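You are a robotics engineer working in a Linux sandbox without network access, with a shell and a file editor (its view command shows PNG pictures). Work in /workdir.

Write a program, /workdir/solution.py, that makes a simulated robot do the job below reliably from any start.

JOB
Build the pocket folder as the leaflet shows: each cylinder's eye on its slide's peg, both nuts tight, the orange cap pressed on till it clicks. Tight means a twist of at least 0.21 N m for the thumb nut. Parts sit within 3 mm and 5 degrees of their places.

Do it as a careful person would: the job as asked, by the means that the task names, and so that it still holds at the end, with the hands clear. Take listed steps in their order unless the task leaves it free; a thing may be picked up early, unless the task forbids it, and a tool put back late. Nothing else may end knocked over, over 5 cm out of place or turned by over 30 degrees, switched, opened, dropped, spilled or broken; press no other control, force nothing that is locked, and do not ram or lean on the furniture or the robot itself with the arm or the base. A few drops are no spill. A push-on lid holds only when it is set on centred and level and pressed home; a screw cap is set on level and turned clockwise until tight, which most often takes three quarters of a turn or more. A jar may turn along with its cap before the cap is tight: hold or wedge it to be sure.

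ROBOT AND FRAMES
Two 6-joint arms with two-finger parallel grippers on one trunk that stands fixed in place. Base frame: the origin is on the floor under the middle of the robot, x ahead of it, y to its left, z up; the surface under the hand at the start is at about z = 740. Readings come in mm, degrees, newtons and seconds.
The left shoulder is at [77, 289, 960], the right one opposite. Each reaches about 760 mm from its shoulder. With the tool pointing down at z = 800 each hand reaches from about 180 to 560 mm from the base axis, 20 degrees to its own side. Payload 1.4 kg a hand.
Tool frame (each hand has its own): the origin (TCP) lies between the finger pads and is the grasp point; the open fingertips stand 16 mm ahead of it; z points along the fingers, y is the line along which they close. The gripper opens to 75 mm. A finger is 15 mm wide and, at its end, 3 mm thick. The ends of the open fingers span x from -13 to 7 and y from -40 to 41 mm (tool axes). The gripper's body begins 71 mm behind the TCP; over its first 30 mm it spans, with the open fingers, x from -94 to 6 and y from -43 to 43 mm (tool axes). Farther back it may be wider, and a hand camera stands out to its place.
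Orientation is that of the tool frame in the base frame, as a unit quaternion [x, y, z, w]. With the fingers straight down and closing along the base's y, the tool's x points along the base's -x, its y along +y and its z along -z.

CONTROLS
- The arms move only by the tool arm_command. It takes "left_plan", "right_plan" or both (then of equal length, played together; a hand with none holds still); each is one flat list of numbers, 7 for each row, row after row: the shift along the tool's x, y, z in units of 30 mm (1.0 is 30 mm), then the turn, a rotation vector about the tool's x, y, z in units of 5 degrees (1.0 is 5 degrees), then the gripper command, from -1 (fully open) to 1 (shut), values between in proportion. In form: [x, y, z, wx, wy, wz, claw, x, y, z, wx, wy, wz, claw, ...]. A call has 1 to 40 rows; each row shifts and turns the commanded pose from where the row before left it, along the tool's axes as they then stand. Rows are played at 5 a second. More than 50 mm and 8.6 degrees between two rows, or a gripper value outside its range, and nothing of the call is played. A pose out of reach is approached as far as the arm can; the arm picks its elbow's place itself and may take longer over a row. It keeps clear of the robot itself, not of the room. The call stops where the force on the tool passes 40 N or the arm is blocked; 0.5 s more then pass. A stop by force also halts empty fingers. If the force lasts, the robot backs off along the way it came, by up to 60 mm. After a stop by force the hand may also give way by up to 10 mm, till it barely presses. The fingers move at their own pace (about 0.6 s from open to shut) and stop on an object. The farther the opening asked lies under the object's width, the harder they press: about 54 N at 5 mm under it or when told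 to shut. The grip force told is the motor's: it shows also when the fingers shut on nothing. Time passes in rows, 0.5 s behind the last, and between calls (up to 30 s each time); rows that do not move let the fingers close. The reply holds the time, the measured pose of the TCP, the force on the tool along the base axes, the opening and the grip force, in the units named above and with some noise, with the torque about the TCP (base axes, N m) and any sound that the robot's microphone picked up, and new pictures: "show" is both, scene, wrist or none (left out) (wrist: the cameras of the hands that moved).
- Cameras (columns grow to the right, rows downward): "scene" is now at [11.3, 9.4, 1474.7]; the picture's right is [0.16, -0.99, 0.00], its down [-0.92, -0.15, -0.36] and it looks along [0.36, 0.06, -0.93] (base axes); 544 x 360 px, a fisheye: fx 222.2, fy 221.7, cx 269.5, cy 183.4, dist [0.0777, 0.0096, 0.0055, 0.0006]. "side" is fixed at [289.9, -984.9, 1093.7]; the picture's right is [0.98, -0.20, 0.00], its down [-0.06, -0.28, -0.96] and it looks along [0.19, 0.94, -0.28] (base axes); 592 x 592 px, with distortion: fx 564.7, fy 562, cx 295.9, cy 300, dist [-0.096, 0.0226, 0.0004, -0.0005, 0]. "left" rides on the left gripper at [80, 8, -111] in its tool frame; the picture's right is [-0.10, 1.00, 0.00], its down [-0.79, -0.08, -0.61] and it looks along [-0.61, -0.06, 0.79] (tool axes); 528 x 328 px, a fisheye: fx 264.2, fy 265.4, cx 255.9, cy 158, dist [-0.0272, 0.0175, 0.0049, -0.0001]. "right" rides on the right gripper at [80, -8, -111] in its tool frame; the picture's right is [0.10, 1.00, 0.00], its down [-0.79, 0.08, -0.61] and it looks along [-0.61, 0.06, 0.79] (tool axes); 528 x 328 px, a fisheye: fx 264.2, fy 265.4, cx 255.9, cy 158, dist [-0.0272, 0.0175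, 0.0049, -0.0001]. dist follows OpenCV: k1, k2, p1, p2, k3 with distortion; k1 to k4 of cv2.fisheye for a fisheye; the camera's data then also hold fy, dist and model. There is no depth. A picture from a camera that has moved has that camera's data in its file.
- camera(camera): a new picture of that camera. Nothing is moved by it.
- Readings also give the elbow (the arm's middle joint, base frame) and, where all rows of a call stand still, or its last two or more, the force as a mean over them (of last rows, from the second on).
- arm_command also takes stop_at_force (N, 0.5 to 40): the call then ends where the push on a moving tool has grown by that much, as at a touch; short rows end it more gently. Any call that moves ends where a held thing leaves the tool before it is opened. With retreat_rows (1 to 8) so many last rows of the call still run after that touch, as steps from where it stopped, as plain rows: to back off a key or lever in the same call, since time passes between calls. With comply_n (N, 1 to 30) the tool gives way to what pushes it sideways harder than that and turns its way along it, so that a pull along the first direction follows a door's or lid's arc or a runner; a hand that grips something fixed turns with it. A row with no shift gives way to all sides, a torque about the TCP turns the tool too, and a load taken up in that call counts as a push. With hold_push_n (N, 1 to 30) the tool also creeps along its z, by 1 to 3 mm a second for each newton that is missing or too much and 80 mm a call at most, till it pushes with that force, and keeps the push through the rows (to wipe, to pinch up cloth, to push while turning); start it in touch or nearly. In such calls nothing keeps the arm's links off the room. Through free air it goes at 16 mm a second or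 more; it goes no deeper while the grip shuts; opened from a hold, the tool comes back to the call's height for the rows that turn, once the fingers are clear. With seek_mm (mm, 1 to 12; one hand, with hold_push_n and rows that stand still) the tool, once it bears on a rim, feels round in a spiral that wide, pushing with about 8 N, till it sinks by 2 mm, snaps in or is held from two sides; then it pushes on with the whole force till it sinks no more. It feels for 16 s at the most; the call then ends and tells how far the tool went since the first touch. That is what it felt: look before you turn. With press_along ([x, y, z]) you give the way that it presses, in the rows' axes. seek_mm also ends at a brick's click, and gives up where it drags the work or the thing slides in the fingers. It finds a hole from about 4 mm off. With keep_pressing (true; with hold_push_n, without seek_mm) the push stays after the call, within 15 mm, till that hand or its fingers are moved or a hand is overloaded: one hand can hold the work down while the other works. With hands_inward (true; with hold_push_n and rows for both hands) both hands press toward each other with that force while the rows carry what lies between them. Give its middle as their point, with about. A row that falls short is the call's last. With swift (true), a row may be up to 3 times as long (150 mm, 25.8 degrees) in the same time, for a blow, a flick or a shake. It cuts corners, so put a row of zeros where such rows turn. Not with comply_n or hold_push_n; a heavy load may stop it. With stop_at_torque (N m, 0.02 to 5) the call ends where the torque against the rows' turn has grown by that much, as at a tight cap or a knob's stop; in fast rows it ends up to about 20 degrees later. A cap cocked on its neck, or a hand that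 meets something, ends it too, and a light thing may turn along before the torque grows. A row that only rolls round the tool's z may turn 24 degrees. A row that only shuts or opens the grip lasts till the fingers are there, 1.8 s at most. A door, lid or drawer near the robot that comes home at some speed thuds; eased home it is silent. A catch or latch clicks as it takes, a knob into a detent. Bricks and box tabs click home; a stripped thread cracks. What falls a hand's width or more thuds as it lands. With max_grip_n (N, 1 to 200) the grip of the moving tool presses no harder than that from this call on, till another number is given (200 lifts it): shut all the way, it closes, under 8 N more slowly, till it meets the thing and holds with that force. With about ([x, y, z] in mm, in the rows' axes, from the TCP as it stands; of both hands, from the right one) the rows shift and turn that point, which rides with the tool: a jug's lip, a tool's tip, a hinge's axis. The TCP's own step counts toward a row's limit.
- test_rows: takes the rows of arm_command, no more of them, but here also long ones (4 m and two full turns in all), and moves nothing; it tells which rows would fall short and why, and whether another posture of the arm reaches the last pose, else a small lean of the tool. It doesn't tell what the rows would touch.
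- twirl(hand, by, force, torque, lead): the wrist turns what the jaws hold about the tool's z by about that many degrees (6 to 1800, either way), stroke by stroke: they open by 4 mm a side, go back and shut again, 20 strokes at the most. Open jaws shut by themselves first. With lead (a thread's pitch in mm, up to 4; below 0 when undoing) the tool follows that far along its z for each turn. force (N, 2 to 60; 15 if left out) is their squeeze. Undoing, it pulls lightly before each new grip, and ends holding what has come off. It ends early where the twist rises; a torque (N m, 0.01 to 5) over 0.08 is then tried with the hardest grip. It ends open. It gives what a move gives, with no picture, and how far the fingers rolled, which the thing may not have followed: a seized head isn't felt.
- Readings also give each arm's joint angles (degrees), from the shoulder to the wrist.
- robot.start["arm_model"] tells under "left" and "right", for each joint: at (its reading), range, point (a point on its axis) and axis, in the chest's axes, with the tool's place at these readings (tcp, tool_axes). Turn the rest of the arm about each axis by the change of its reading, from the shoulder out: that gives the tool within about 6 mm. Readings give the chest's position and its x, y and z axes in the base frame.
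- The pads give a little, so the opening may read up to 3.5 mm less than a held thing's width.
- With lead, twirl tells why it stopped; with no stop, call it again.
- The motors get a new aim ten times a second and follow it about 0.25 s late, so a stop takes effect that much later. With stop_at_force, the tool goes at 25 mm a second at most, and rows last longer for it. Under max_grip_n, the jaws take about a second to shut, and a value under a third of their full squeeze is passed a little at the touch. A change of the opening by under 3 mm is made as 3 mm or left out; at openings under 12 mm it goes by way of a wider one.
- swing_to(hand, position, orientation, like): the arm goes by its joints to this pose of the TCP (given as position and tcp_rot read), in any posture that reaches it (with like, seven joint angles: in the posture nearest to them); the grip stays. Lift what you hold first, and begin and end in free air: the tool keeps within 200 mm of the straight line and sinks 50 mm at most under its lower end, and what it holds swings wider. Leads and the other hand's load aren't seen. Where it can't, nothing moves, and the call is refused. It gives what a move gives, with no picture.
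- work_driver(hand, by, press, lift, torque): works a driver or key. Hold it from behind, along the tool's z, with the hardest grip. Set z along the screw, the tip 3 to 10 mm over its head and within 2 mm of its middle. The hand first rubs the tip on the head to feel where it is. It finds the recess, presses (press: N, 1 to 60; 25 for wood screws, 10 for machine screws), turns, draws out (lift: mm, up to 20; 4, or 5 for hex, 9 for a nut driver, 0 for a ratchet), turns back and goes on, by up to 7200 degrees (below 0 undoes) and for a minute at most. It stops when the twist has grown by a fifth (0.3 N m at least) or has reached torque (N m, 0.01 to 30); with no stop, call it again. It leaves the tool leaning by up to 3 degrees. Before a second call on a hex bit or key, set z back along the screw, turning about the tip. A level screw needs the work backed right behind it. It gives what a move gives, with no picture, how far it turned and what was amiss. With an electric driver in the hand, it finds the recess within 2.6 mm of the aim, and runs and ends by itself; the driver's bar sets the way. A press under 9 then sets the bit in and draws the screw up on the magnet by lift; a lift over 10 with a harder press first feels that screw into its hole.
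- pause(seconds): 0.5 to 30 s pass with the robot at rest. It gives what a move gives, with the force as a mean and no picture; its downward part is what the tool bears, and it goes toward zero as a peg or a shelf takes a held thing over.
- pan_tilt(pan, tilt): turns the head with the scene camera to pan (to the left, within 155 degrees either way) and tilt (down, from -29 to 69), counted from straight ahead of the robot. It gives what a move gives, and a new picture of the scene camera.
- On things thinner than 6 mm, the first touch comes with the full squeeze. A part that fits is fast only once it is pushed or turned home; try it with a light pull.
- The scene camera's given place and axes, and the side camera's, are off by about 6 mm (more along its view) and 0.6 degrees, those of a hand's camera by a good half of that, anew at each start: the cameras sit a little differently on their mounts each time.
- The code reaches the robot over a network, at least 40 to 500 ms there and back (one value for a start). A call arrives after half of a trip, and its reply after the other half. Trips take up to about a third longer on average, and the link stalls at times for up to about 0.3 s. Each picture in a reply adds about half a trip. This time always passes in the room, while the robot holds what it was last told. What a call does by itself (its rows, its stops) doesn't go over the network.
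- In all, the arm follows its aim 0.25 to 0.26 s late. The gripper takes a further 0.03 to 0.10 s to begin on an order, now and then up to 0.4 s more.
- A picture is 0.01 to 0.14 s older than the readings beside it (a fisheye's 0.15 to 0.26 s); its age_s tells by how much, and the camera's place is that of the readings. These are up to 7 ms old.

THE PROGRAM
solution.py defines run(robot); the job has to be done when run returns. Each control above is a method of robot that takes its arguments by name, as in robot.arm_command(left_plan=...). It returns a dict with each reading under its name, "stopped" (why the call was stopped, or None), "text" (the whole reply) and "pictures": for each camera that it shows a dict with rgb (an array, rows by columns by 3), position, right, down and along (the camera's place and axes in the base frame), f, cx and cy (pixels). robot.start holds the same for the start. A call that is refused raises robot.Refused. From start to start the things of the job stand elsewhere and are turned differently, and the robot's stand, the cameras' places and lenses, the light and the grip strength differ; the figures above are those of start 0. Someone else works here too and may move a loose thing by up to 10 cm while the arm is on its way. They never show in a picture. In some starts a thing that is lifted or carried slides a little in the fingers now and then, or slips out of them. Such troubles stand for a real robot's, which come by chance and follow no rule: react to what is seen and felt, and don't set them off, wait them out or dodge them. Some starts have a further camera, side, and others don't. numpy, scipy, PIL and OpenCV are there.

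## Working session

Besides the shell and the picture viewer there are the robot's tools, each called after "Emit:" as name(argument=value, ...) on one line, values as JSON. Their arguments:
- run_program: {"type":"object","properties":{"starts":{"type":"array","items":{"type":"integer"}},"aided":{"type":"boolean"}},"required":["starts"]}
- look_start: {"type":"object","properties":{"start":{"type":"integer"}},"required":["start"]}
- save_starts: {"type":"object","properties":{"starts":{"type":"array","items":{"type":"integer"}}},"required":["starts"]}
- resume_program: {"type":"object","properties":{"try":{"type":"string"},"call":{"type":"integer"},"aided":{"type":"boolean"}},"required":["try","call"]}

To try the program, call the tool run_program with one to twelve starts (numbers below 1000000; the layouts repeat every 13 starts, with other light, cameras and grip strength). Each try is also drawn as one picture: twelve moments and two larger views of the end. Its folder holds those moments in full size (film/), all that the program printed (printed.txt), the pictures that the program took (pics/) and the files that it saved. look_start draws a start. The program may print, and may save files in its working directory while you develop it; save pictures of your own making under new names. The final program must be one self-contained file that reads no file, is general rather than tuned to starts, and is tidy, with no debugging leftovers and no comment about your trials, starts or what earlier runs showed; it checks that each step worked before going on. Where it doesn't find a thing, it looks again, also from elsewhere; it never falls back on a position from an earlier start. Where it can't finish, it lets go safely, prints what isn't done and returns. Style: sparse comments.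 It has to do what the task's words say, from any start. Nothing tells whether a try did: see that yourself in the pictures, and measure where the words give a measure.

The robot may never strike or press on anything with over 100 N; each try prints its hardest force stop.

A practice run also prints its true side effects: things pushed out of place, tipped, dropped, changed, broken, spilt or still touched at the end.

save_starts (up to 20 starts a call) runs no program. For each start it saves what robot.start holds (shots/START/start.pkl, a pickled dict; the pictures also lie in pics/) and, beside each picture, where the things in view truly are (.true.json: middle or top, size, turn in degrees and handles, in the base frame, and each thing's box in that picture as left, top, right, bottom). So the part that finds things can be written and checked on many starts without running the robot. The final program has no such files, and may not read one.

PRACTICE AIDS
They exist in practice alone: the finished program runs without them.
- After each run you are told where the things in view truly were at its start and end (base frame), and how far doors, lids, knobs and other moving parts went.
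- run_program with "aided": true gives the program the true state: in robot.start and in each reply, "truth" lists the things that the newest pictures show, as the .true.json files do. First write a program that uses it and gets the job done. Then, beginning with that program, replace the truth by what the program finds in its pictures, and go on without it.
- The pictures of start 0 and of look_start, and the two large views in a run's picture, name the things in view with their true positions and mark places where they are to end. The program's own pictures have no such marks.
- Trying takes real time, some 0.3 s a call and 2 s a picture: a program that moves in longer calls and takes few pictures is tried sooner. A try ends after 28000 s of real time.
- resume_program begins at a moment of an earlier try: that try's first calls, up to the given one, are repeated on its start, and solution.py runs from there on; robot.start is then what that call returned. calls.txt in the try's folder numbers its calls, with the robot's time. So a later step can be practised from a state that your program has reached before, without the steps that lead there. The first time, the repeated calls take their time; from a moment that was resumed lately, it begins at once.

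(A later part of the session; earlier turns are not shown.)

View /workdir/v/all0.png

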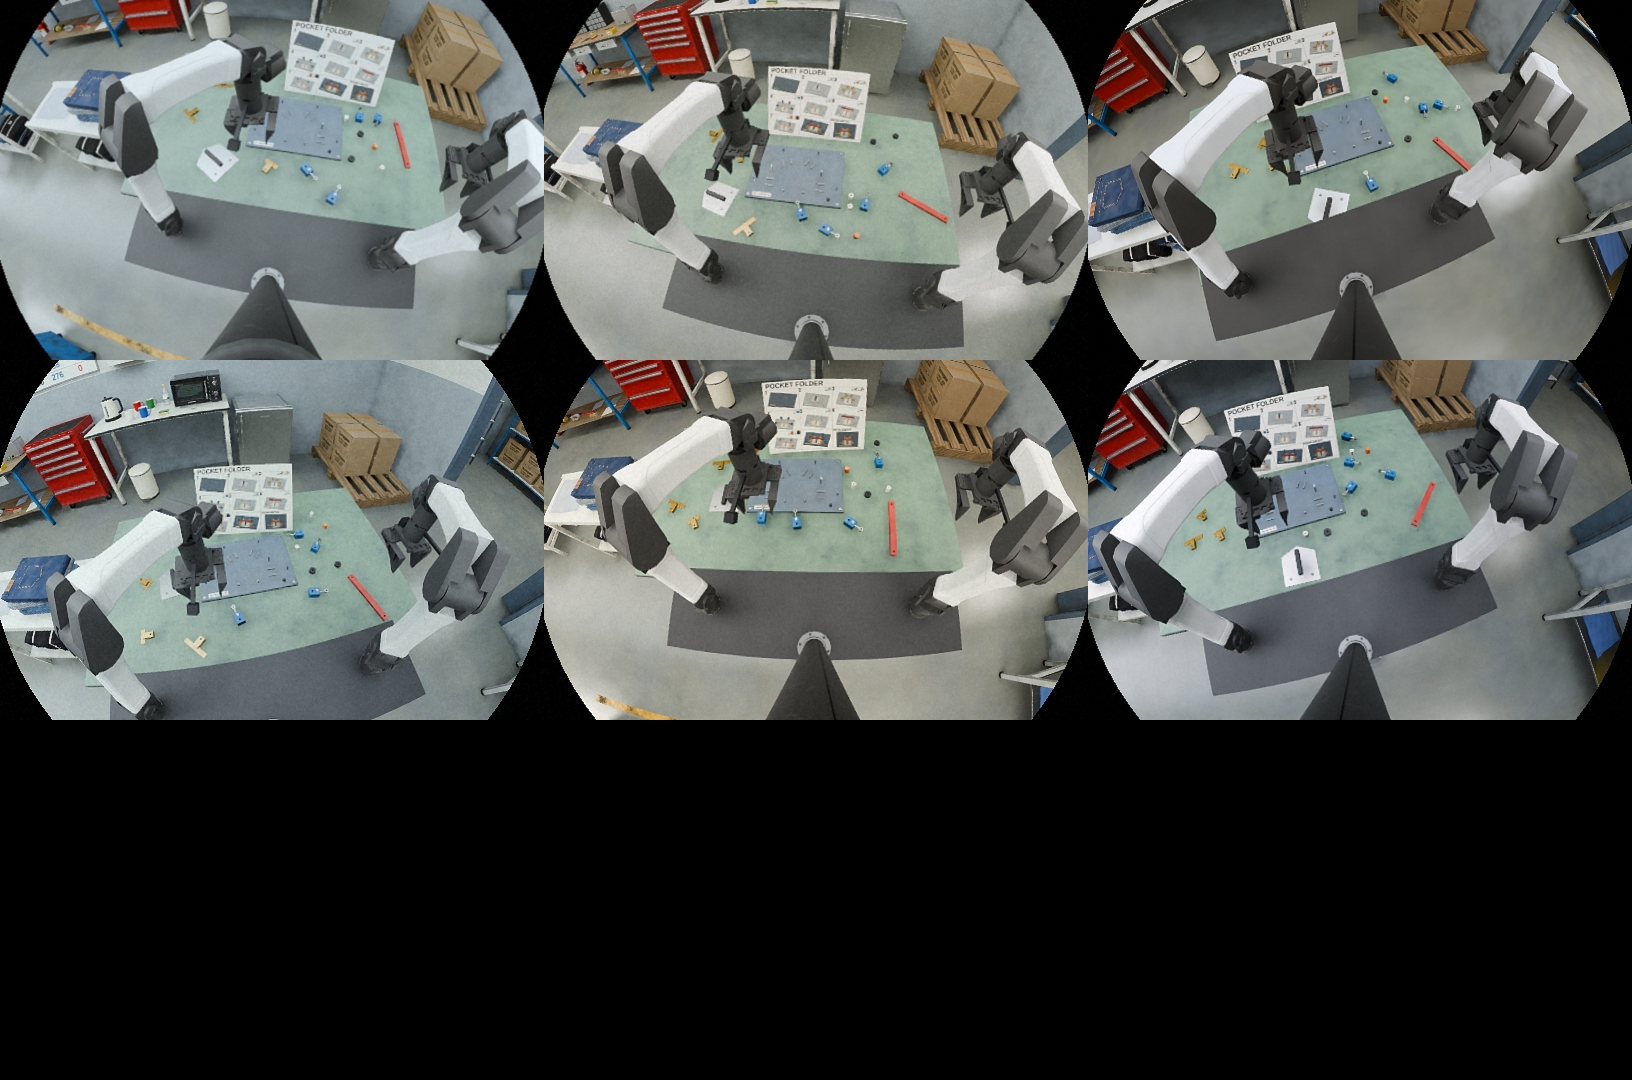

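```bash
cd /workdir; cat > solution.py <<'EOF'
import numpy as np, pickle, os, time
from scipy.spatial.transform import Rotation as Rot

def pose(r, h):
    return np.array(r[h+'_position']), Rot.from_quat(r[h+'_tcp_rot']).as_matrix()

def rows(p0, R0, p1, R1, g, step=40., ang=7.):
    rv = Rot.from_matrix(R0.T @ R1).as_rotvec()
    n = max(1, int(np.ceil(max(np.linalg.norm(p1-p0)/step, np.degrees(np.linalg.norm(rv))/ang))))
    out = []
    R = R0
    for i in range(n):
        d = R.T @ (p1-p0)/n
        out += list(d/30) + list(np.degrees(rv)/n/5) + [g]
        R = R @ Rot.from_rotvec(rv/n).as_matrix()
    return out

def down(yaw=0, pitch=0):
    return Rot.from_euler('z', yaw, degrees=True).as_matrix() @ Rot.from_euler('y', -pitch, degrees=True).as_matrix() @ np.diag([-1., 1, -1])

def run(robot):
    print(os.getcwd(), os.listdir('.'))
    r = robot.start
    log = [r]
    def go(h, p, R, show='wrist'):
        nonlocal r
        p0, R0 = pose(r, h)
        r = robot.arm_command(**{h+'_plan': rows(p0, R0, np.array(p, float), R, -1)+[0,0,0,0,0,0,-1]*2}, show=show)
        p1, R1 = pose(r, h)
        print(h, p, p1, np.degrees(Rot.from_matrix(R1 @ R.T).as_rotvec()).round(2), r['stopped'])
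        log.append(r)
    go('left', [400, 450, 1000], down(), 'scene')
    print(r['text'])
    r2 = robot.pan_tilt(pan=0, tilt=50); log.append(r2)
    go('right', [450, -100, 950], down(0, 0))
    go('right', [560, -60, 930], down(0, 20))
    go('right', [640, -60, 930], down(0, 30))
    go('right', [680, -120, 900], down(0, 30))
    go('right', [680, -20, 900], down(0, 30))
    go('right', [680, 60, 900], down(0, 30))
    go('right', [680, -20, 860], down(0, 30))
    go('right', [500, -20, 860], down(0, 0))
    go('right', [500, -20, 820], down(0, -30))
    go('right', [450, -20, 820], down(0, 0))
    print(r['text'])
    pickle.dump(log, open('log.pkl', 'wb'))
EOF
```

```text
(no output)
```

Emit:
run_program(starts=[0], aided=true)

```text
start 0: the program ran to its end; ended at 15 s after 12 calls; force stops 0; side effects: none; picture: runs/003_start0/film.png
truly, at the start (base frame, mm): pocket template middle [343.0, 268.0, 750.0], turned -33.0 degrees; long folding slide middle [743.0, 339.0, 752.0], turned 6.0 degrees; air cylinder middle [342.0, -87.0, 757.0], turned 45.0 degrees; long folding slide middle [549.0, 427.0, 752.0], turned -39.0 degrees; air cylinder middle [276.0, -184.0, 757.0], turned 155.0 degrees; short folding slide middle [641.0, 251.0, 752.0], turned 156.0 degrees; air cylinder middle [656.0, -282.0, 757.0], turned 174.0 degrees; short folding slide middle [345.0, 63.0, 752.0], turned 153.0 degrees; air cylinder middle [637.0, -361.0, 757.0], turned -17.0 degrees; bridge bar middle [552.0, -477.0, 745.0], turned 8.0 degrees; spacer sleeve middle [621.0, -221.0, 751.0], turned 31.0 degrees; spacer sleeve middle [412.0, -367.0, 751.0], turned 113.0 degrees; thumb nut middle [430.0, -244.0, 747.0], turned -54.0 degrees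; thumb nut middle [555.0, -284.0, 747.0], turned 123.0 degrees; size coding cap middle [505.0, -344.0, 752.0], turned -51.0 degrees
truly, at the end (base frame, mm): pocket template middle [343.0, 268.0, 750.0], turned -33.0 degrees; long folding slide middle [743.0, 339.0, 752.0], turned 6.0 degrees; air cylinder middle [342.0, -87.0, 757.0], turned 45.0 degrees; long folding slide middle [549.0, 427.0, 752.0], turned -39.0 degrees; air cylinder middle [276.0, -184.0, 757.0], turned 155.0 degrees; short folding slide middle [641.0, 251.0, 752.0], turned 156.0 degrees; air cylinder middle [656.0, -282.0, 757.0], turned 174.0 degrees; short folding slide middle [345.0, 63.0, 752.0], turned 153.0 degrees; air cylinder middle [637.0, -361.0, 757.0], turned -17.0 degrees; bridge bar middle [552.0, -477.0, 745.0], turned 8.0 degrees; spacer sleeve middle [621.0, -221.0, 751.0], turned 31.0 degrees; spacer sleeve middle [412.0, -367.0, 751.0], turned 113.0 degrees; thumb nut middle [430.0, -244.0, 747.0], turned -54.0 degrees; thumb nut middle [555.0, -284.0, 747.0], turned 123.0 degrees; size coding cap middle [505.0, -344.0, 752.0], turned -51.0 degrees; leaflet middle [827.0, -154.0, 873.0], turned -91.0 degrees
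position: [397.9, 438.9, 997.4]
left_tcp_rot: [-0.011, 1.0, 0.004, 0.013]
left_contact_force: [-7.1, -2.7, -4.2]
left_ft_torque: [-0.05, -0.12, 0.09]
left_grip_width: 74.9
left_finger_force: 0.1
left_joint angles: [-20.1, 30.3, 0.0, 61.8, 86.3, 90.0, -18.8]
left_elbow: [204.1, 353.1, 1187.9]
left hand out of reach, approached as far as the arm can: row 9 (row 9: joint 4 at its end (1 is at the shoulder); short by 11.0 mm and 0.0 degrees)
right_position: [243.9, -481.5, 998.2]
right_tcp_rot: [0.003, 1.0, -0.004, 0.002]
right_contact_force: [-0.3, 0.0, 0.2]
right_ft_torque: [0.0, -0.02, 0.0]
right_grip_width: 74.9
right_finger_force: 0.1
right_joint angles: [-38.4, 3.8, 0.0, 96.4, 79.2, 90.3, -38.2]
right_elbow: [88.8, -322.9, 1223.1]
left joints allow a turn about the tool's z of: [100.0, -140.0]
chest position: [0.2, 0.2, 960.2]
chest axes: [[1.0, 0.0, 0.0], [0.0, 1.0, -0.0001], [0.0, 0.0001, 1.0]]
head pan, tilt: [9.3, 68.8]
right [450, -100, 950] [ 445.6 -115.   952.3] [ 1.37 -2.41  0.69] None
right [560, -60, 930] [490.2 -96.3 945.5] [ 1.94 10.24  0.23] None
right [640, -60, 930] [503.9 -92.2 942. ] [ 1.67 17.82  0.45] None
right [680, -120, 900] [519.  -88.  939.8] [ 2.25 15.16  0.48] None
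right [680, -20, 900] [525.2 -86.8 937.7] [ 2.36 14.13  0.51] None
right [680, 60, 900] [527.5 -85.3 937.3] [ 2.36 13.43  0.51] None
right [680, -20, 860] [528.8 -86.3 931.5] [ 1.86 13.79  0.14] None
right [500, -20, 860] [528.5 -83.9 931.3] [  1.84 -16.44  -0.11] None
right [500, -20, 820] [526.9 -83.5 921.7] [  1.42 -45.17  -0.62] None
right [450, -20, 820] [429.4 -30.7 826.5] [-2.06  3.44  0.46] None
clock: 15.3
left_position: [394.9, 439.9, 999.0]
left_tcp_rot: [-0.003, 1.0, 0.003, 0.007]
left_contact_force: [-8.2, -3.7, -4.2]
left_mean force: [-8.65, -3.51, -4.52]
left_ft_torque: [0.07, -0.05, 0.02]
left_grip_width: 74.9
left_finger_force: 0.1
left_joint angles: [-20.3, 30.4, 0.0, 61.4, 87.3, 90.0, -20.0]
left_elbow: [204.1, 353.1, 1187.9]
right_position: [429.4, -30.7, 826.5]
right_tcp_rot: [-0.004, 0.999, -0.018, -0.03]
right_contact_force: [-2.7, -2.1, 1.1]
right_mean force: [1.26, 0.49, 1.58]
right_ft_torque: [-0.06, 0.0, 0.08]
right_grip_width: 74.9
right_finger_force: 0.1
right_joint angles: [33.1, 64.3, 0.0, 41.9, 77.8, 89.9, 32.6]
right_elbow: [276.1, -158.9, 1074.0]
right joints allow a turn about the tool's z of: [80.0, -150.0]
chest position: [0.2, 0.1, 960.2]
chest axes: [[1.0, 0.0, 0.0], [0.0, 1.0, 0.0], [0.0, 0.0, 1.0]]
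head pan, tilt: [0.0, 49.9]
```

```bash
cd /workdir; ls -R runs/003_start0; cat runs/003_start0/calls.txt | cut -c1-300; head -5 runs/003_start0/printed.txt
```

```text
runs/003_start0:
calls.txt
film
film.png
log.pkl
pics
printed.txt
solution.py

runs/003_start0/film:
00_0s.png
01_0s.png
02_2s.png
03_2s.png
04_4s.png
05_4s.png
06_9s.png
07_9s.png
08_15s.png
09_15s.png
10_15s.png
11_15s.png

runs/003_start0/pics:
000_left.json
000_left.png
000_right.json
000_right.png
000_scene.json
000_scene.png
000_side.json
000_side.png
001_scene.json
001_scene.png
002_scene.json
002_scene.png
003_right.json
003_right.png
004_right.json
004_right.png
005_right.json
005_right.png
006_right.json
006_right.png
008_right.json
008_right.png
009_right.json
009_right.png
010_right.json
010_right.png
011_right.json
011_right.png
012_right.json
012_right.png
013_right.json
013_right.png
1 2.4 s arm_command
2 3.7 s pan_tilt
3 6.5 s arm_command
4 7.7 s arm_command
5 8.5 s arm_command
6 9.3 s arm_command
7 10.1 s arm_command
8 10.9 s arm_command
9 11.8 s arm_command
10 12.7 s arm_command
11 13.5 s arm_command
12 15.3 s arm_command
/workdir/runs/003_start0 ['.link', 'solution.py', 'printed.txt', 'pics']
left [400, 450, 1000] [397.9 438.9 997.4] [ 0.46 -1.49  1.26] None
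clock: 2.4
left_position: [397.9, 438.9, 997.4]
left_tcp_rot: [-0.011, 1.0, 0.004, 0.013]
```

View /workdir/runs/003_start0/film.png

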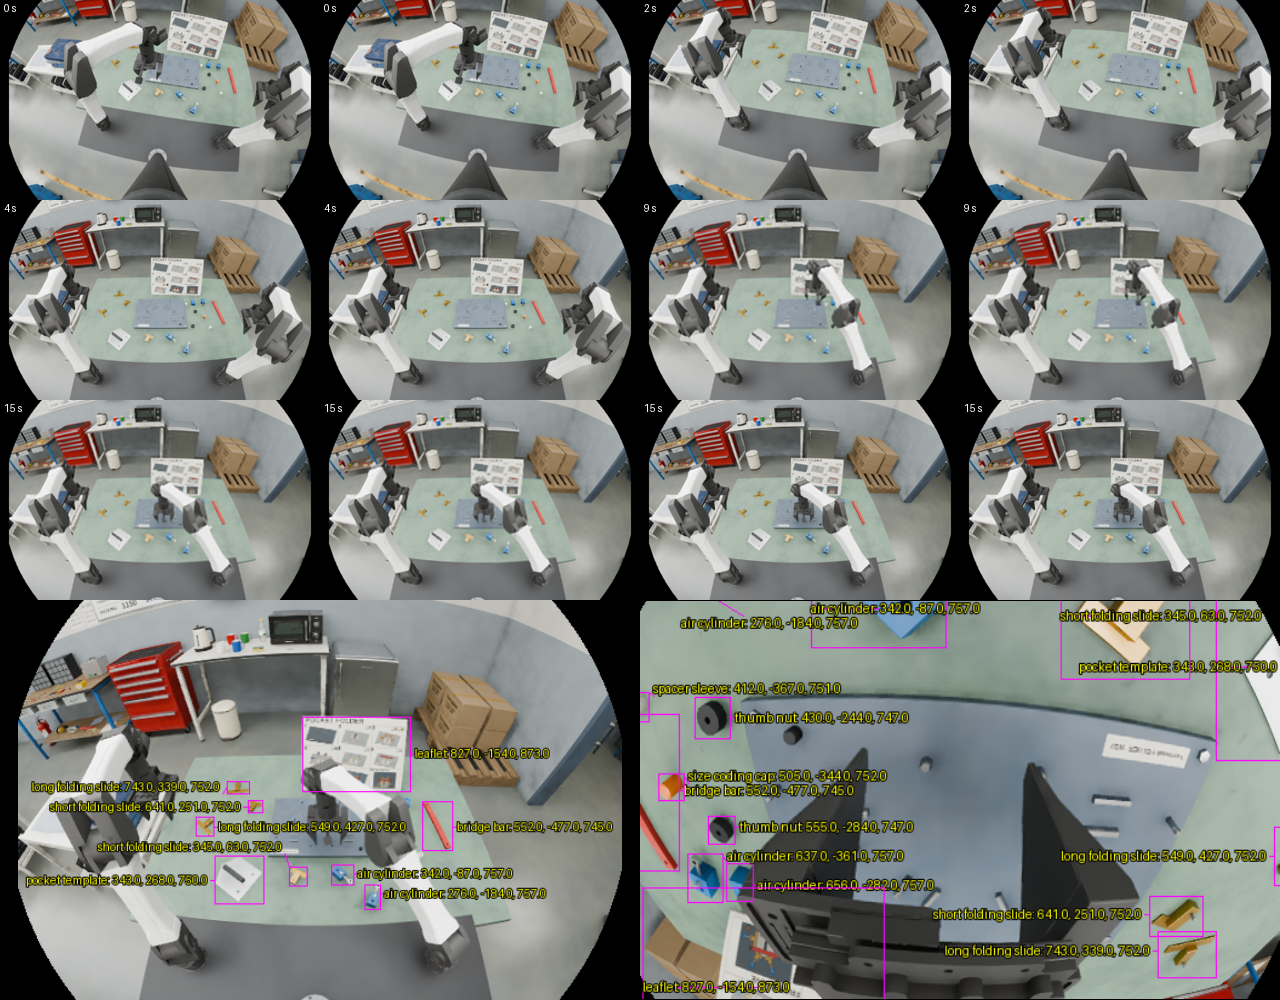

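```bash
cd /workdir; mkdir -p dev; cat > dev/k0.py <<'EOF'
import pickle, numpy as np
from scipy.spatial.transform import Rotation as Rot
np.set_printoptions(precision=3, suppress=True, linewidth=150)
def fk(m,q):
    R=np.eye(3); t=np.zeros(3); pts=[];axs=[]
    for i in range(7):
        a=np.array(m['axis'][i]); p=np.array(m['point'][i])
        pts.append(R@p+t); axs.append(R@a)
        if not a.any(): continue
        Ri=Rot.from_rotvec(a/np.linalg.norm(a)*np.radians(q[i]-m['at'][i])).as_matrix()
        t=t+R@(p-Ri@p); R=R@Ri
    return R@np.array(m['tcp'])+t, R@np.array(m['tool_axes']).T, np.array(pts), np.array(axs)
for s in [0,1,5]:
  st=pickle.load(open(f'shots/{s}/start.pkl','rb'))
  for h in ['left','right']:
    m=st['arm_model'][h]
    p,R,pts,axs=fk(m,[0,0,0,90,90,90,0])
    print(s,h,p); print(R); print(np.hstack([pts,axs]))
EOF
python3 dev/k0.py
```

```text
0 left [280.981 299.986  83.722]
[[-1.  0.  0.]
 [ 0.  1.  0.]
 [-0.  0. -1.]]
[[ 60.    300.    -40.9     0.      0.     -1.   ]
 [ 80.002 300.007   0.     -0.      1.      0.   ]
 [ 80.002 300.007   0.      0.      0.      0.   ]
 [ 79.995 300.011 264.043  -0.      1.     -0.   ]
 [325.021 299.982 324.03   -0.      1.     -0.   ]
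 [364.45  300.027 250.095   1.      0.      0.   ]
 [325.    300.026 214.725  -0.     -0.      1.   ]]
0 right [ 280.984 -299.983   83.655]
[[-1.  0. -0.]
 [ 0.  1. -0.]
 [ 0. -0. -1.]]
[[  60.    -300.     -40.9      0.       0.       1.   ]
 [  80.006 -299.938    0.      -0.       1.       0.   ]
 [  80.006 -299.938    0.       0.       0.       0.   ]
 [  80.034 -300.025  263.985   -0.       1.       0.   ]
 [ 325.007 -299.971  323.99    -0.       1.       0.   ]
 [ 364.486 -300.004  249.936   -1.      -0.       0.   ]
 [ 325.002 -300.052  214.685   -0.      -0.      -1.   ]]
1 left [281.021 300.046  83.675]
[[-1.  0. -0.]
 [ 0.  1. -0.]
 [ 0. -0. -1.]]
[[ 60.    300.    -40.9     0.      0.     -1.   ]
 [ 79.99  299.928   0.     -0.      1.      0.   ]
 [ 79.99  299.928   0.      0.      0.      0.   ]
 [ 80.03  299.98  263.999  -0.      1.     -0.   ]
 [325.001 300.017 324.     -0.      1.     -0.   ]
 [364.52  299.971 249.965   1.     -0.     -0.   ]
 [325.057 299.978 214.698   0.      0.      1.   ]]
1 right [ 281.007 -300.019   83.754]
[[-1. -0.  0.]
 [-0.  1.  0.]
 [-0.  0. -1.]]
[[  60.    -300.     -40.9      0.       0.       1.   ]
 [  80.003 -300.009   -0.      -0.       1.       0.   ]
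 [  80.003 -300.009   -0.       0.       0.       0.   ]
 [  79.948 -300.011  264.038   -0.       1.       0.   ]
 [ 325.025 -299.974  323.997   -0.       1.       0.   ]
 [ 364.494 -300.026  250.014   -1.      -0.      -0.   ]
 [ 324.986 -299.965  214.686    0.       0.      -1.   ]]
5 left [280.989 300.009  83.749]
[[-1. -0.  0.]
 [ 0.  1.  0.]
 [ 0.  0. -1.]]
[[ 60.    300.    -40.9     0.      0.     -1.   ]
 [ 79.962 299.996   0.      0.      1.      0.   ]
 [ 79.962 299.996   0.      0.      0.      0.   ]
 [ 79.983 299.917 264.058   0.      1.      0.   ]
 [324.981 300.005 324.031   0.      1.      0.   ]
 [364.514 300.049 250.074   1.     -0.      0.   ]
 [324.979 299.945 214.726  -0.     -0.      1.   ]]
5 right [ 281.003 -299.942   83.713]
[[-1.  0. -0.]
 [-0.  1. -0.]
 [ 0.  0. -1.]]
[[  60.    -300.     -40.9      0.       0.       1.   ]
 [  80.032 -299.94     0.      -0.       1.       0.   ]
 [  80.032 -299.94     0.       0.       0.       0.   ]
 [  79.969 -299.977  264.001   -0.       1.      -0.   ]
 [ 325.02  -299.975  324.007   -0.       1.      -0.   ]
 [ 364.524 -300.026  249.991   -1.      -0.       0.   ]
 [ 325.005 -299.983  214.687   -0.      -0.      -1.   ]]
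```

```bash
cd /workdir; cat > dev/kin.py <<'EOF'
import numpy as np
from scipy.spatial.transform import Rotation as Rot
D = np.degrees; RAD = np.radians
SIDE = {'left': 1., 'right': -1.}
LO = np.array([-148., -88, 2, -88, 2, -118]); HI = np.array([173., 118, 175, 88, 178, 118])
def rx(a): c, s = np.cos(RAD(a)), np.sin(RAD(a)); return np.array([[1,0,0],[0,c,-s],[0,s,c]])
def ry(a): c, s = np.cos(RAD(a)), np.sin(RAD(a)); return np.array([[c,0,s],[0,1,0],[-s,0,c]])
def rz(a): c, s = np.cos(RAD(a)), np.sin(RAD(a)); return np.array([[c,-s,0],[s,c,0],[0,0,1]])
FLIP = np.diag([-1., 1, -1])
def fk(h, q, links=False):
    s = SIDE[h]
    R = rz(-s*q[0]); sh = np.array([60, 300*s, 960.]) + R @ [20, 0, 0]
    R = R @ ry(q[1]); el = sh + R @ [0, 0, 264]
    R = R @ ry(q[2]-90); j4 = el + R @ [245, 0, 60]
    R = R @ ry(q[3]-90); w = j4 + R @ [0, 0, -74]
    R = R @ rx(s*(q[4]-90)) @ rz(s*q[5]) @ FLIP
    p = w + R @ [44, 0, 166.3]
    return (p, R, np.array([sh, el, j4, w])) if links else (p, R)
def ik(h, p, R):
    s = SIDE[h]
    w = p - R @ [44, 0, 166.3] - [60, 300*s, 960]
    az = D(np.arctan2(w[1], w[0]))
    A = rz(-az) @ R @ FLIP
    beta = D(np.arctan2(A[0,2], A[2,2])); gam = -D(np.arcsin(np.clip(A[1,2],-1,1)))
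    roll = D(np.arctan2(A[1,0], A[1,1]))
    r = np.hypot(w[0], w[1]) - 20 + 74*np.sin(RAD(beta)); z = w[2] + 74*np.cos(RAD(beta))
    d = np.hypot(r, z); a, b = 264., np.hypot(245, 60)
    bend = D(np.arccos(np.clip((d*d-a*a-b*b)/(2*a*b), -1, 1)))
    q2 = D(np.arctan2(r, z)) - D(np.arctan2(b*np.sin(RAD(bend)), a+b*np.cos(RAD(bend))))
    q3 = bend + D(np.arctan2(60, 245))
    return np.array([-s*az, q2, q3, beta+180-q2-q3, 90+s*gam, s*roll]), a+b-d
if __name__ == '__main__':
    import pickle
    for r in pickle.load(open('runs/003_start0/log.pkl','rb')):
        for h in SIDE:
            q = np.delete(r[h+'_joint angles'], 2); p, R = fk(h, q)
            Rm = Rot.from_quat(r[h+'_tcp_rot']).as_matrix()
            print(h, (p-r[h+'_position']).round(1), D(Rot.from_matrix(R@Rm.T).as_rotvec()).round(2), (ik(h,np.array(r[h+'_position']),Rm)[0]-q).round(2))
    print(r.keys()); print(r['truth'][0])
EOF
python3 dev/kin.py
```

```text
left [-0.4 -0.2 -0.1] [-0.03  0.06 -0.03] [-0.03  0.02 -0.06  0.01  0.06 -0.  ]
right [-0.2 -0.2  0.4] [-0.09  0.02  0.04] [ 0.01  0.04  0.05 -0.06 -0.08  0.05]
left [ 0.3 -0.   0.1] [ 0.07 -0.02  0.04] [-0.04 -0.03  0.09 -0.01 -0.07 -0.08]
right [ 0.2 -0.3  0.4] [-0.15 -0.05  0.14] [-0.05  0.06  0.03  0.05 -0.08  0.09]
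left [-0.1  0.1 -0. ] [-0.03  0.07 -0.04] [ 0.01 -0.08  0.1  -0.1   0.01  0.06]
right [-0.  -0.5  0.4] [-0.15 -0.05  0.04] [ 0.02  0.06  0.03  0.05 -0.08  0.06]
left [ 0.   0.1 -0. ] [-0.03 -0.04 -0.04] [ 0.02  0.02 -0.03  0.04  0.05  0.07]
right [0.3 0.  0.4] [ 0.08 -0.02 -0.08] [ 0.04 -0.04  0.17 -0.08  0.07 -0.04]
left [0.  0.1 0.1] [-0.03 -0.04 -0.04] [ 0.02  0.01 -0.    0.02  0.05  0.07]
right [ 0.3 -0.4 -0.4] [-0.02 -0.   -0.07] [ 0.05  0.01 -0.12  0.1  -0.02 -0.01]
left [0.  0.2 0.1] [-0.03 -0.04 -0.04] [0.04 0.01 0.01 0.01 0.05 0.08]
right [-0.4  0.2 -0. ] [-0.02  0.02  0.05] [-0.04  0.12 -0.24  0.09 -0.01  0.01]
left [0.  0.1 0.1] [-0.03 -0.04 -0.04] [ 0.02  0.01 -0.    0.02  0.05  0.07]
right [-0.2  0.2  0.2] [0.02 0.01 0.02] [-0.02  0.13 -0.22  0.09  0.02 -0.  ]
left [0.  0.2 0.1] [-0.03 -0.04 -0.04] [0.04 0.01 0.01 0.01 0.05 0.08]
right [ 0.1  0.9 -0.1] [ 0.09 -0.08 -0.05] [-0.07  0.01 -0.05  0.14  0.02 -0.13]
left [0.  0.1 0.1] [-0.03 -0.04 -0.04] [ 0.02  0.01 -0.    0.02  0.05  0.07]
right [-0.3  0.3  0. ] [-0.01  0.14 -0.02] [-0.03 -1.15  2.33 -1.31  0.04 -0.05]
left [0.  0.1 0.1] [-0.03 -0.04 -0.04] [ 0.02  0.01 -0.    0.02  0.05  0.07]
right [-0.2  0.4  0.3] [-0.05 -0.05  0.05] [-0.07 -0.06  0.2  -0.11 -0.07  0.  ]
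left [0.  0.2 0.1] [-0.03 -0.04 -0.04] [0.04 0.01 0.01 0.01 0.05 0.08]
right [-0.1 -0.1  0.1] [0.03 0.09 0.03] [ 0.03 -0.68  1.42 -0.8   0.07  0.04]
left [0.  0.1 0.1] [-0.03 -0.04 -0.04] [ 0.02  0.01 -0.    0.02  0.05  0.07]
right [-0.   0.3  0.6] [ 0.03 -0.04  0.01] [-0.03 -0.47  1.08 -0.57  0.   -0.02]
left [0.1 0.1 0.1] [-0.03 -0.04 -0.04] [ 0.02 -0.01  0.04  0.    0.05  0.06]
right [-0.4 -0.1  0.2] [-0.02 -0.02  0.04] [-0.03  0.18 -0.31  0.14 -0.03  0.01]
dict_keys(['stopped', 'text', 'clock', 'left_position', 'left_tcp_rot', 'left_contact_force', 'left_mean force', 'left_ft_torque', 'left_grip_width', 'left_finger_force', 'left_joint angles', 'left_elbow', 'right_position', 'right_tcp_rot', 'right_contact_force', 'right_mean force', 'right_ft_torque', 'right_grip_width', 'right_finger_force', 'right_joint angles', 'right_elbow', "right joints allow a turn about the tool's z of", 'chest position', 'chest axes', 'head pan, tilt', 'truth', 'pictures'])
{'name': 'pocket template', 'centre': [343.0, 268.0, 750.0], 'size': [124.0, 138.0, 21.0], 'yaw': -33.0, 'tilt': 0, 'foot_top_z': [740.0, 761.0]}
```

```bash
cd /workdir; cat > dev/mov0.py <<'EOF'
import pickle, os, time
def tool(h, p, lean=0., roll=0., yaw=None):
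    if yaw is None:
        yaw = D(np.arctan2(p[1]-300*SIDE[h], p[0]-60))
    return rz(yaw) @ ry(-lean) @ rz(roll) @ FLIP
class Bot:
    def __init__(s, robot):
        s.robot = robot; s.r = robot.start; s.log = [s.r]; s.g = {'left': -1, 'right': -1}
    def pose(s, h):
        return np.array(s.r[h+'_position']), Rot.from_quat(s.r[h+'_tcp_rot']).as_matrix()
    def q(s, h): return np.delete(s.r[h+'_joint angles'], 2)
    def call(s, name, **k):
        s.r = getattr(s.robot, name)(**k); s.log.append(s.r); return s.r
    def rows(s, h, poses):
        out = []
        for (p0, R0), (p1, R1) in zip(poses, poses[1:]):
            out += list(R0.T @ (p1-p0)/30) + list(D(Rot.from_matrix(R0.T @ R1).as_rotvec())/5) + [s.g[h]]
        return out
    def path(s, h, p, R, joint=True, step=30, ang=6):
        p0, R0 = s.pose(h); p = np.array(p, float)
        rv = Rot.from_matrix(R0.T @ R).as_rotvec()
        n = max(1, int(np.ceil(max(np.linalg.norm(p-p0)/step, D(np.linalg.norm(rv))/ang))))
        if not joint:
            return [(p0+(p-p0)*t, R0 @ Rot.from_rotvec(rv*t).as_matrix()) for t in np.linspace(0,1,n+1)]
        q0 = ik(h, p0, R0)[0]; q1, m = ik(h, p, R)
        if m < 0 or (q1 < LO).any() or (q1 > HI).any(): print('UNREACH', p, q1.round(0), m)
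        n = int(n*1.2)+1
        return [(p0,R0)]+[fk(h, q0+(q1-q0)*t) for t in np.linspace(0,1,n+1)[1:]]
    def go(s, h, p, R, show='none', joint=True, still=1, step=30, **k):
        rows = s.rows(h, s.path(h, p, R, joint, step)) + [0,0,0,0,0,0,s.g[h]]*still
        while len(rows) > 280:
            s.call('arm_command', **{h+'_plan': rows[:280]}, **k); rows = rows[280:]
        if show != 'none': k['show'] = show
        s.call('arm_command', **{h+'_plan': rows}, **k)
        p1, R1 = s.pose(h)
        print(len(s.log)-1, h, np.round(p), (p1-p).round(1), D(Rot.from_matrix(R1 @ R.T).as_rotvec()).round(2), s.r['stopped'], s.r[h+'_contact_force'], s.q(h))
    def save(s): pickle.dump(s.log, open('log.pkl','wb'))
EOF
cat > dev/e1.py <<'EOF'
def run(robot):
    b = Bot(robot); h = 'right'
    b.go('left', [300, 500, 950], tool('left', [300,500,950]))
    p = [400,-200,900]; b.go(h, p, tool(h, p, 10))
    for i in range(3):
        b.call('arm_command', right_plan=[0,0,0,0,0,0,-1]); print('zero', b.pose(h)[0], b.q(h))
    for i in range(12):
        b.call('arm_command', right_plan=[0,1/30,0,0,0,0,-1]); print('y+1', b.pose(h)[0], b.q(h), b.r['right_contact_force'])
    for i in range(12):
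        b.call('arm_command', right_plan=[0,-1/30,0,0,0,0,-1]); print('y-1', b.pose(h)[0], b.q(h), b.r['right_contact_force'])
    for i in range(8):
        b.call('arm_command', right_plan=[0,0,1/30,0,0,0,-1]); print('z+1', b.pose(h)[0], b.q(h), b.r['right_contact_force'])
    for i in range(8):
        b.call('arm_command', right_plan=[0,0,-1/30,0,0,0,-1]); print('z-1', b.pose(h)[0], b.q(h), b.r['right_contact_force'])
    for p, lean in [([600,-150,900],45), ([690,-150,950],60), ([700,-250,930],60), ([670,-60,930],60), ([690,-250,850],55), ([690,-150,850],55), ([670,-60,850],55)]:
        b.go(h, p, tool(h, p, lean, yaw=0), 'wrist')
    b.save()
EOF
cat dev/kin.py | sed '/^if __name__/,$d' > dev/kin_.py; cat dev/kin_.py dev/mov0.py dev/e1.py > solution.py
```

```text
(no output)
```

Emit:
run_program(starts=[0], aided=true)

```text
start 0: the program ran to its end; ended at 57 s after 52 calls; force stops 0; side effects: none; picture: runs/004_start0/film.png
truly, at the start (base frame, mm): pocket template middle [343.0, 268.0, 750.0], turned -33.0 degrees; long folding slide middle [743.0, 339.0, 752.0], turned 6.0 degrees; air cylinder middle [342.0, -87.0, 757.0], turned 45.0 degrees; long folding slide middle [549.0, 427.0, 752.0], turned -39.0 degrees; air cylinder middle [276.0, -184.0, 757.0], turned 155.0 degrees; short folding slide middle [641.0, 251.0, 752.0], turned 156.0 degrees; air cylinder middle [656.0, -282.0, 757.0], turned 174.0 degrees; short folding slide middle [345.0, 63.0, 752.0], turned 153.0 degrees; air cylinder middle [637.0, -361.0, 757.0], turned -17.0 degrees; bridge bar middle [552.0, -477.0, 745.0], turned 8.0 degrees; spacer sleeve middle [621.0, -221.0, 751.0], turned 31.0 degrees; spacer sleeve middle [412.0, -367.0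, 751.0], turned 113.0 degrees; thumb nut middle [430.0, -244.0, 747.0], turned -54.0 degrees; thumb nut middle [555.0, -284.0, 747.0], turned 123.0 degrees; size coding cap middle [505.0, -344.0, 752.0], turned -51.0 degrees
truly, at the end (base frame, mm): pocket template middle [343.0, 268.0, 750.0], turned -33.0 degrees; long folding slide middle [743.0, 339.0, 752.0], turned 6.0 degrees; air cylinder middle [342.0, -87.0, 757.0], turned 45.0 degrees; long folding slide middle [549.0, 427.0, 752.0], turned -39.0 degrees; air cylinder middle [276.0, -184.0, 757.0], turned 155.0 degrees; short folding slide middle [641.0, 251.0, 752.0], turned 156.0 degrees; air cylinder middle [656.0, -282.0, 757.0], turned 174.0 degrees; short folding slide middle [345.0, 63.0, 752.0], turned 153.0 degrees; air cylinder middle [637.0, -361.0, 757.0], turned -17.0 degrees; bridge bar middle [552.0, -477.0, 745.0], turned 8.0 degrees; spacer sleeve middle [621.0, -221.0, 751.0], turned 31.0 degrees; spacer sleeve middle [412.0, -367.0, 751.0], turned 113.0 degrees; thumb nut middle [430.0, -244.0, 747.0], turned -54.0 degrees; thumb nut middle [555.0, -284.0, 747.0], turned 123.0 degrees; size coding cap middle [505.0, -344.0, 752.0], turned -51.0 degrees; leaflet middle [827.0, -154.0, 873.0], turned -91.0 degrees
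] [17.4 19.5 97.5 52.4 89.9  1.1] [-0.7, 0.3, 2.1]
y-1 [ 398.4 -193.   907. ] [17.4 19.5 97.5 52.4 89.9  1. ] [-2.1, -0.2, 1.4]
y-1 [ 398.5 -193.1  907. ] [17.4 19.5 97.5 52.4 89.9  1. ] [-1.5, 1.0, 1.5]
y-1 [ 398.6 -193.5  907. ] [17.3 19.5 97.5 52.4 89.9  0.8] [-1.3, 1.0, 1.7]
y-1 [ 399.1 -195.2  907. ] [17.1 19.5 97.5 52.4 89.9  0.6] [-2.5, 1.7, 1.3]
y-1 [ 399.2 -195.7  907. ] [17.  19.5 97.5 52.4 89.9  0.5] [-2.3, 1.0, 2.4]
z+1 [ 399.1 -196.2  906.8] [16.9 19.5 97.5 52.4 89.9  0.4] [-0.4, 0.5, 1.5]
z+1 [ 399.6 -196.1  906.6] [16.9 19.6 97.5 52.2 89.9  0.4] [-0.4, 0.2, 2.3]
z+1 [ 400.4 -195.9  906.5] [16.9 19.6 97.5 52.1 89.9  0.4] [-1.2, 1.4, 1.8]
z+1 [ 400.8 -195.9  905.7] [16.9 19.7 97.5 51.9 89.9  0.4] [-0.7, 1.1, 3.5]
z+1 [ 400.8 -195.8  904.1] [16.9 19.8 97.7 51.7 89.9  0.4] [0.1, 0.7, 2.1]
z+1 [ 401.2 -195.7  903.3] [16.9 19.9 97.7 51.5 89.9  0.4] [-0.1, 1.6, 2.1]
z+1 [ 401.5 -195.7  902. ] [16.9 20.  97.9 51.2 89.9  0.4] [-1.6, 0.6, 1.9]
z+1 [ 401.4 -195.7  900.9] [16.9 20.1 98.1 51.  89.9  0.4] [-0.3, 1.1, 2.0]
z-1 [ 401.7 -195.6  900.9] [16.9 20.1 98.1 50.9 89.9  0.4] [-0.5, 1.5, 3.2]
z-1 [ 401.7 -195.7  900.9] [16.9 20.1 98.1 50.9 89.9  0.4] [-0.5, 1.0, 2.1]
z-1 [ 401.7 -195.7  901. ] [16.9 20.1 98.  50.9 89.9  0.4] [-1.7, 0.9, 1.7]
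z-1 [ 401.7 -195.7  901. ] [16.9 20.1 98.  51.  89.9  0.4] [-1.8, 0.5, 0.6]
z-1 [ 401.6 -195.7  901.1] [16.9 20.1 98.  51.  89.9  0.4] [-2.0, 0.0, 0.4]
z-1 [ 401.6 -195.7  901.2] [16.9 20.1 98.  51.  89.9  0.4] [-1.0, 0.4, 0.6]
z-1 [ 401.6 -195.7  901.2] [16.9 20.1 98.  51.  89.9  0.4] [-0.9, 0.2, 0.0]
z-1 [ 401.6 -195.8  901.2] [16.9 20.1 98.  51.  89.9  0.3] [-1.8, 0.5, 0.0]
46 right [ 600 -150  900] [ -9.7 -10.2  -3.1] [-0.64  2.29  0.35] None [-8.7, -3.7, -0.6] [ 17.4  37.1  81.8  19.8 101.8  12.2]
47 right [ 690 -150  950] [-1.1  6.3  4.4] [ 0.87 -0.41  0.1 ] None [-11.7, -3.8, -1.1] [ 17.   47.4  62.3  10.8 104.3   9.3]
48 right [ 700 -250  930] [ 5.9 -1.6 -0.3] [-0.52 -0.26 -1.62] None [4.9, 0.9, 2.0] [ 5.8 47.6 67.8  4.5 96.7  3.2]
49 right [670 -60 930] [-3.5  0.3  6.7] [ 0.3  -1.59  1.76] None [-11.7, -5.7, -1.0] [ 26.1  50.2  62.    8.5 111.1  12.4]
50 right [ 690 -250  850] [ 0.  -2.6  8.7] [-0.43 -0.28 -1.65] None [1.1, 0.9, 3.0] [ 5.7 51.3 74.2 -0.5 96.2  3.9]
51 right [ 690 -150  850] [-4.6 -0.1 -7.2] [ 0.28 -0.03  1.95] None [-11.0, -3.6, 1.5] [ 15.8  56.   68.7   1.1 101.1   8.3]
52 right [670 -60 850] [3.  1.4 1.6] [ 0.52 -0.03 -0.25] None [-10.6, -6.1, 0.9] [ 25.6  61.7  55.1  11.  110.6  15.9]
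```

```bash
cd /workdir; cat runs/004_start0/printed.txt | head -34; ls runs/004_start0/pics; cat > dev/mont.py <<'EOF'
import sys, cv2, numpy as np
# usage: mont.py out cols scale rot files...
out, cols, sc, rot = sys.argv[1], int(sys.argv[2]), float(sys.argv[3]), int(sys.argv[4])
ims=[]
for f in sys.argv[5:]:
    im=cv2.imread(f)
    if rot: im=im[::-1,::-1].copy()
    im=cv2.resize(im,None,fx=sc,fy=sc,interpolation=cv2.INTER_CUBIC if sc>1 else cv2.INTER_AREA)
    cv2.putText(im,f.split('/')[-1][:-4],(3,14),0,0.5,(0,255,255),1); ims.append(im)
H=max(i.shape[0] for i in ims); W=max(i.shape[1] for i in ims)
M=np.zeros((H*((len(ims)+cols-1)//cols),W*cols,3),np.uint8)
for k,im in enumerate(ims): M[k//cols*H:k//cols*H+im.shape[0],k%cols*W:k%cols*W+im.shape[1]]=im
cv2.imwrite(out,M)
EOF
python3 dev/mont.py v/a.png 2 1.6 1 $(ls runs/004_start0/pics/0[0-9][0-9]_right.png | tail -6)
```

```text
1 left [300 500 950] [ 0.3 -1.9  8.2] [ 0.67 -0.49  0.69] None [1.0, -0.4, 2.7] [-39.5  17.7  88.9  72.7  90.2   1. ]
2 right [ 400 -200  900] [-0.8 -0.3  7.1] [ 0.29 -0.28  0.6 ] None [-1.3, -0.7, 2.4] [16.3 19.5 97.5 52.7 89.7 -0.7]
zero [ 399.5 -200.1  907.1] [16.3 19.5 97.5 52.6 89.7 -0.5]
zero [ 399.5 -200.1  907.1] [16.3 19.5 97.5 52.6 89.7 -0.5]
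zero [ 399.5 -200.1  907.1] [16.3 19.5 97.5 52.6 89.7 -0.5]
y+1 [ 399.6 -199.9  907.1] [16.3 19.5 97.5 52.6 89.7 -0.4] [-0.6, -1.9, 2.3]
y+1 [ 399.7 -199.8  907.1] [16.3 19.5 97.5 52.6 89.7 -0.3] [-0.8, -1.0, 1.3]
y+1 [ 399.1 -199.2  907.1] [16.4 19.5 97.5 52.6 89.7 -0.2] [-1.5, -1.6, 2.1]
y+1 [ 398.9 -197.6  907.3] [16.7 19.5 97.5 52.6 89.7  0.1] [-0.1, -1.3, 2.4]
y+1 [ 398.9 -196.6  907.3] [16.8 19.5 97.5 52.6 89.8  0.2] [0.0, -1.2, 1.6]
y+1 [ 398.6 -196.1  907.1] [17.  19.5 97.5 52.6 89.8  0.4] [0.2, -2.0, 2.5]
y+1 [ 398.6 -194.6  907.3] [17.1 19.5 97.5 52.4 89.8  0.5] [-0.8, -1.2, 2.4]
y+1 [ 398.7 -193.7  906.9] [17.2 19.5 97.5 52.4 89.8  0.7] [0.0, -2.5, 2.1]
y+1 [ 398.4 -192.9  907.2] [17.4 19.5 97.5 52.4 89.9  0.8] [-0.6, -2.3, 0.3]
y+1 [ 398.2 -192.2  907.1] [17.5 19.5 97.4 52.4 89.9  0.9] [-1.6, -2.6, 1.1]
y+1 [ 397.8 -191.6  907. ] [17.6 19.5 97.5 52.4 89.9  1. ] [-0.5, -1.7, 2.4]
y+1 [ 397.8 -190.6  907.1] [17.8 19.5 97.4 52.4 89.9  1.2] [-1.3, -1.8, 1.5]
y-1 [ 397.8 -190.6  907.1] [17.8 19.5 97.4 52.4 89.9  1.2] [-1.7, -1.6, 1.4]
y-1 [ 397.8 -190.7  907.1] [17.8 19.5 97.4 52.4 89.9  1.2] [-1.9, -1.5, 0.9]
y-1 [ 397.9 -190.9  907.1] [17.7 19.5 97.5 52.4 89.9  1.2] [-0.7, -0.9, 3.2]
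y-1 [ 397.9 -191.5  906.8] [17.7 19.5 97.5 52.4 89.9  1.1] [-0.4, -0.3, 2.1]
y-1 [ 398.  -191.7  906.8] [17.6 19.5 97.5 52.4 89.9  1.1] [-1.3, 0.3, 1.9]
y-1 [ 398.1 -192.2  907.1] [17.5 19.5 97.5 52.4 89.9  1.1] [0.2, 0.2, 1.5]
y-1 [ 398.2 -192.5  907.1] [17.4 19.5 97.5 52.4 89.9  1.1] [-0.7, 0.3, 2.1]
y-1 [ 398.4 -193.   907. ] [17.4 19.5 97.5 52.4 89.9  1. ] [-2.1, -0.2, 1.4]
y-1 [ 398.5 -193.1  907. ] [17.4 19.5 97.5 52.4 89.9  1. ] [-1.5, 1.0, 1.5]
y-1 [ 398.6 -193.5  907. ] [17.3 19.5 97.5 52.4 89.9  0.8] [-1.3, 1.0, 1.7]
y-1 [ 399.1 -195.2  907. ] [17.1 19.5 97.5 52.4 89.9  0.6] [-2.5, 1.7, 1.3]
y-1 [ 399.2 -195.7  907. ] [17.  19.5 97.5 52.4 89.9  0.5] [-2.3, 1.0, 2.4]
z+1 [ 399.1 -196.2  906.8] [16.9 19.5 97.5 52.4 89.9  0.4] [-0.4, 0.5, 1.5]
z+1 [ 399.6 -196.1  906.6] [16.9 19.6 97.5 52.2 89.9  0.4] [-0.4, 0.2, 2.3]
z+1 [ 400.4 -195.9  906.5] [16.9 19.6 97.5 52.1 89.9  0.4] [-1.2, 1.4, 1.8]
z+1 [ 400.8 -195.9  905.7] [16.9 19.7 97.5 51.9 89.9  0.4] [-0.7, 1.1, 3.5]
z+1 [ 400.8 -195.8  904.1] [16.9 19.8 97.7 51.7 89.9  0.4] [0.1, 0.7, 2.1]
000_left.json
000_left.png
000_right.json
000_right.png
000_scene.json
000_scene.png
000_side.json
000_side.png
053_right.json
053_right.png
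054_right.json
054_right.png
056_right.json
056_right.png
057_right.json
057_right.png
058_right.json
058_right.png
060_right.json
060_right.png
061_right.json
061_right.png
```

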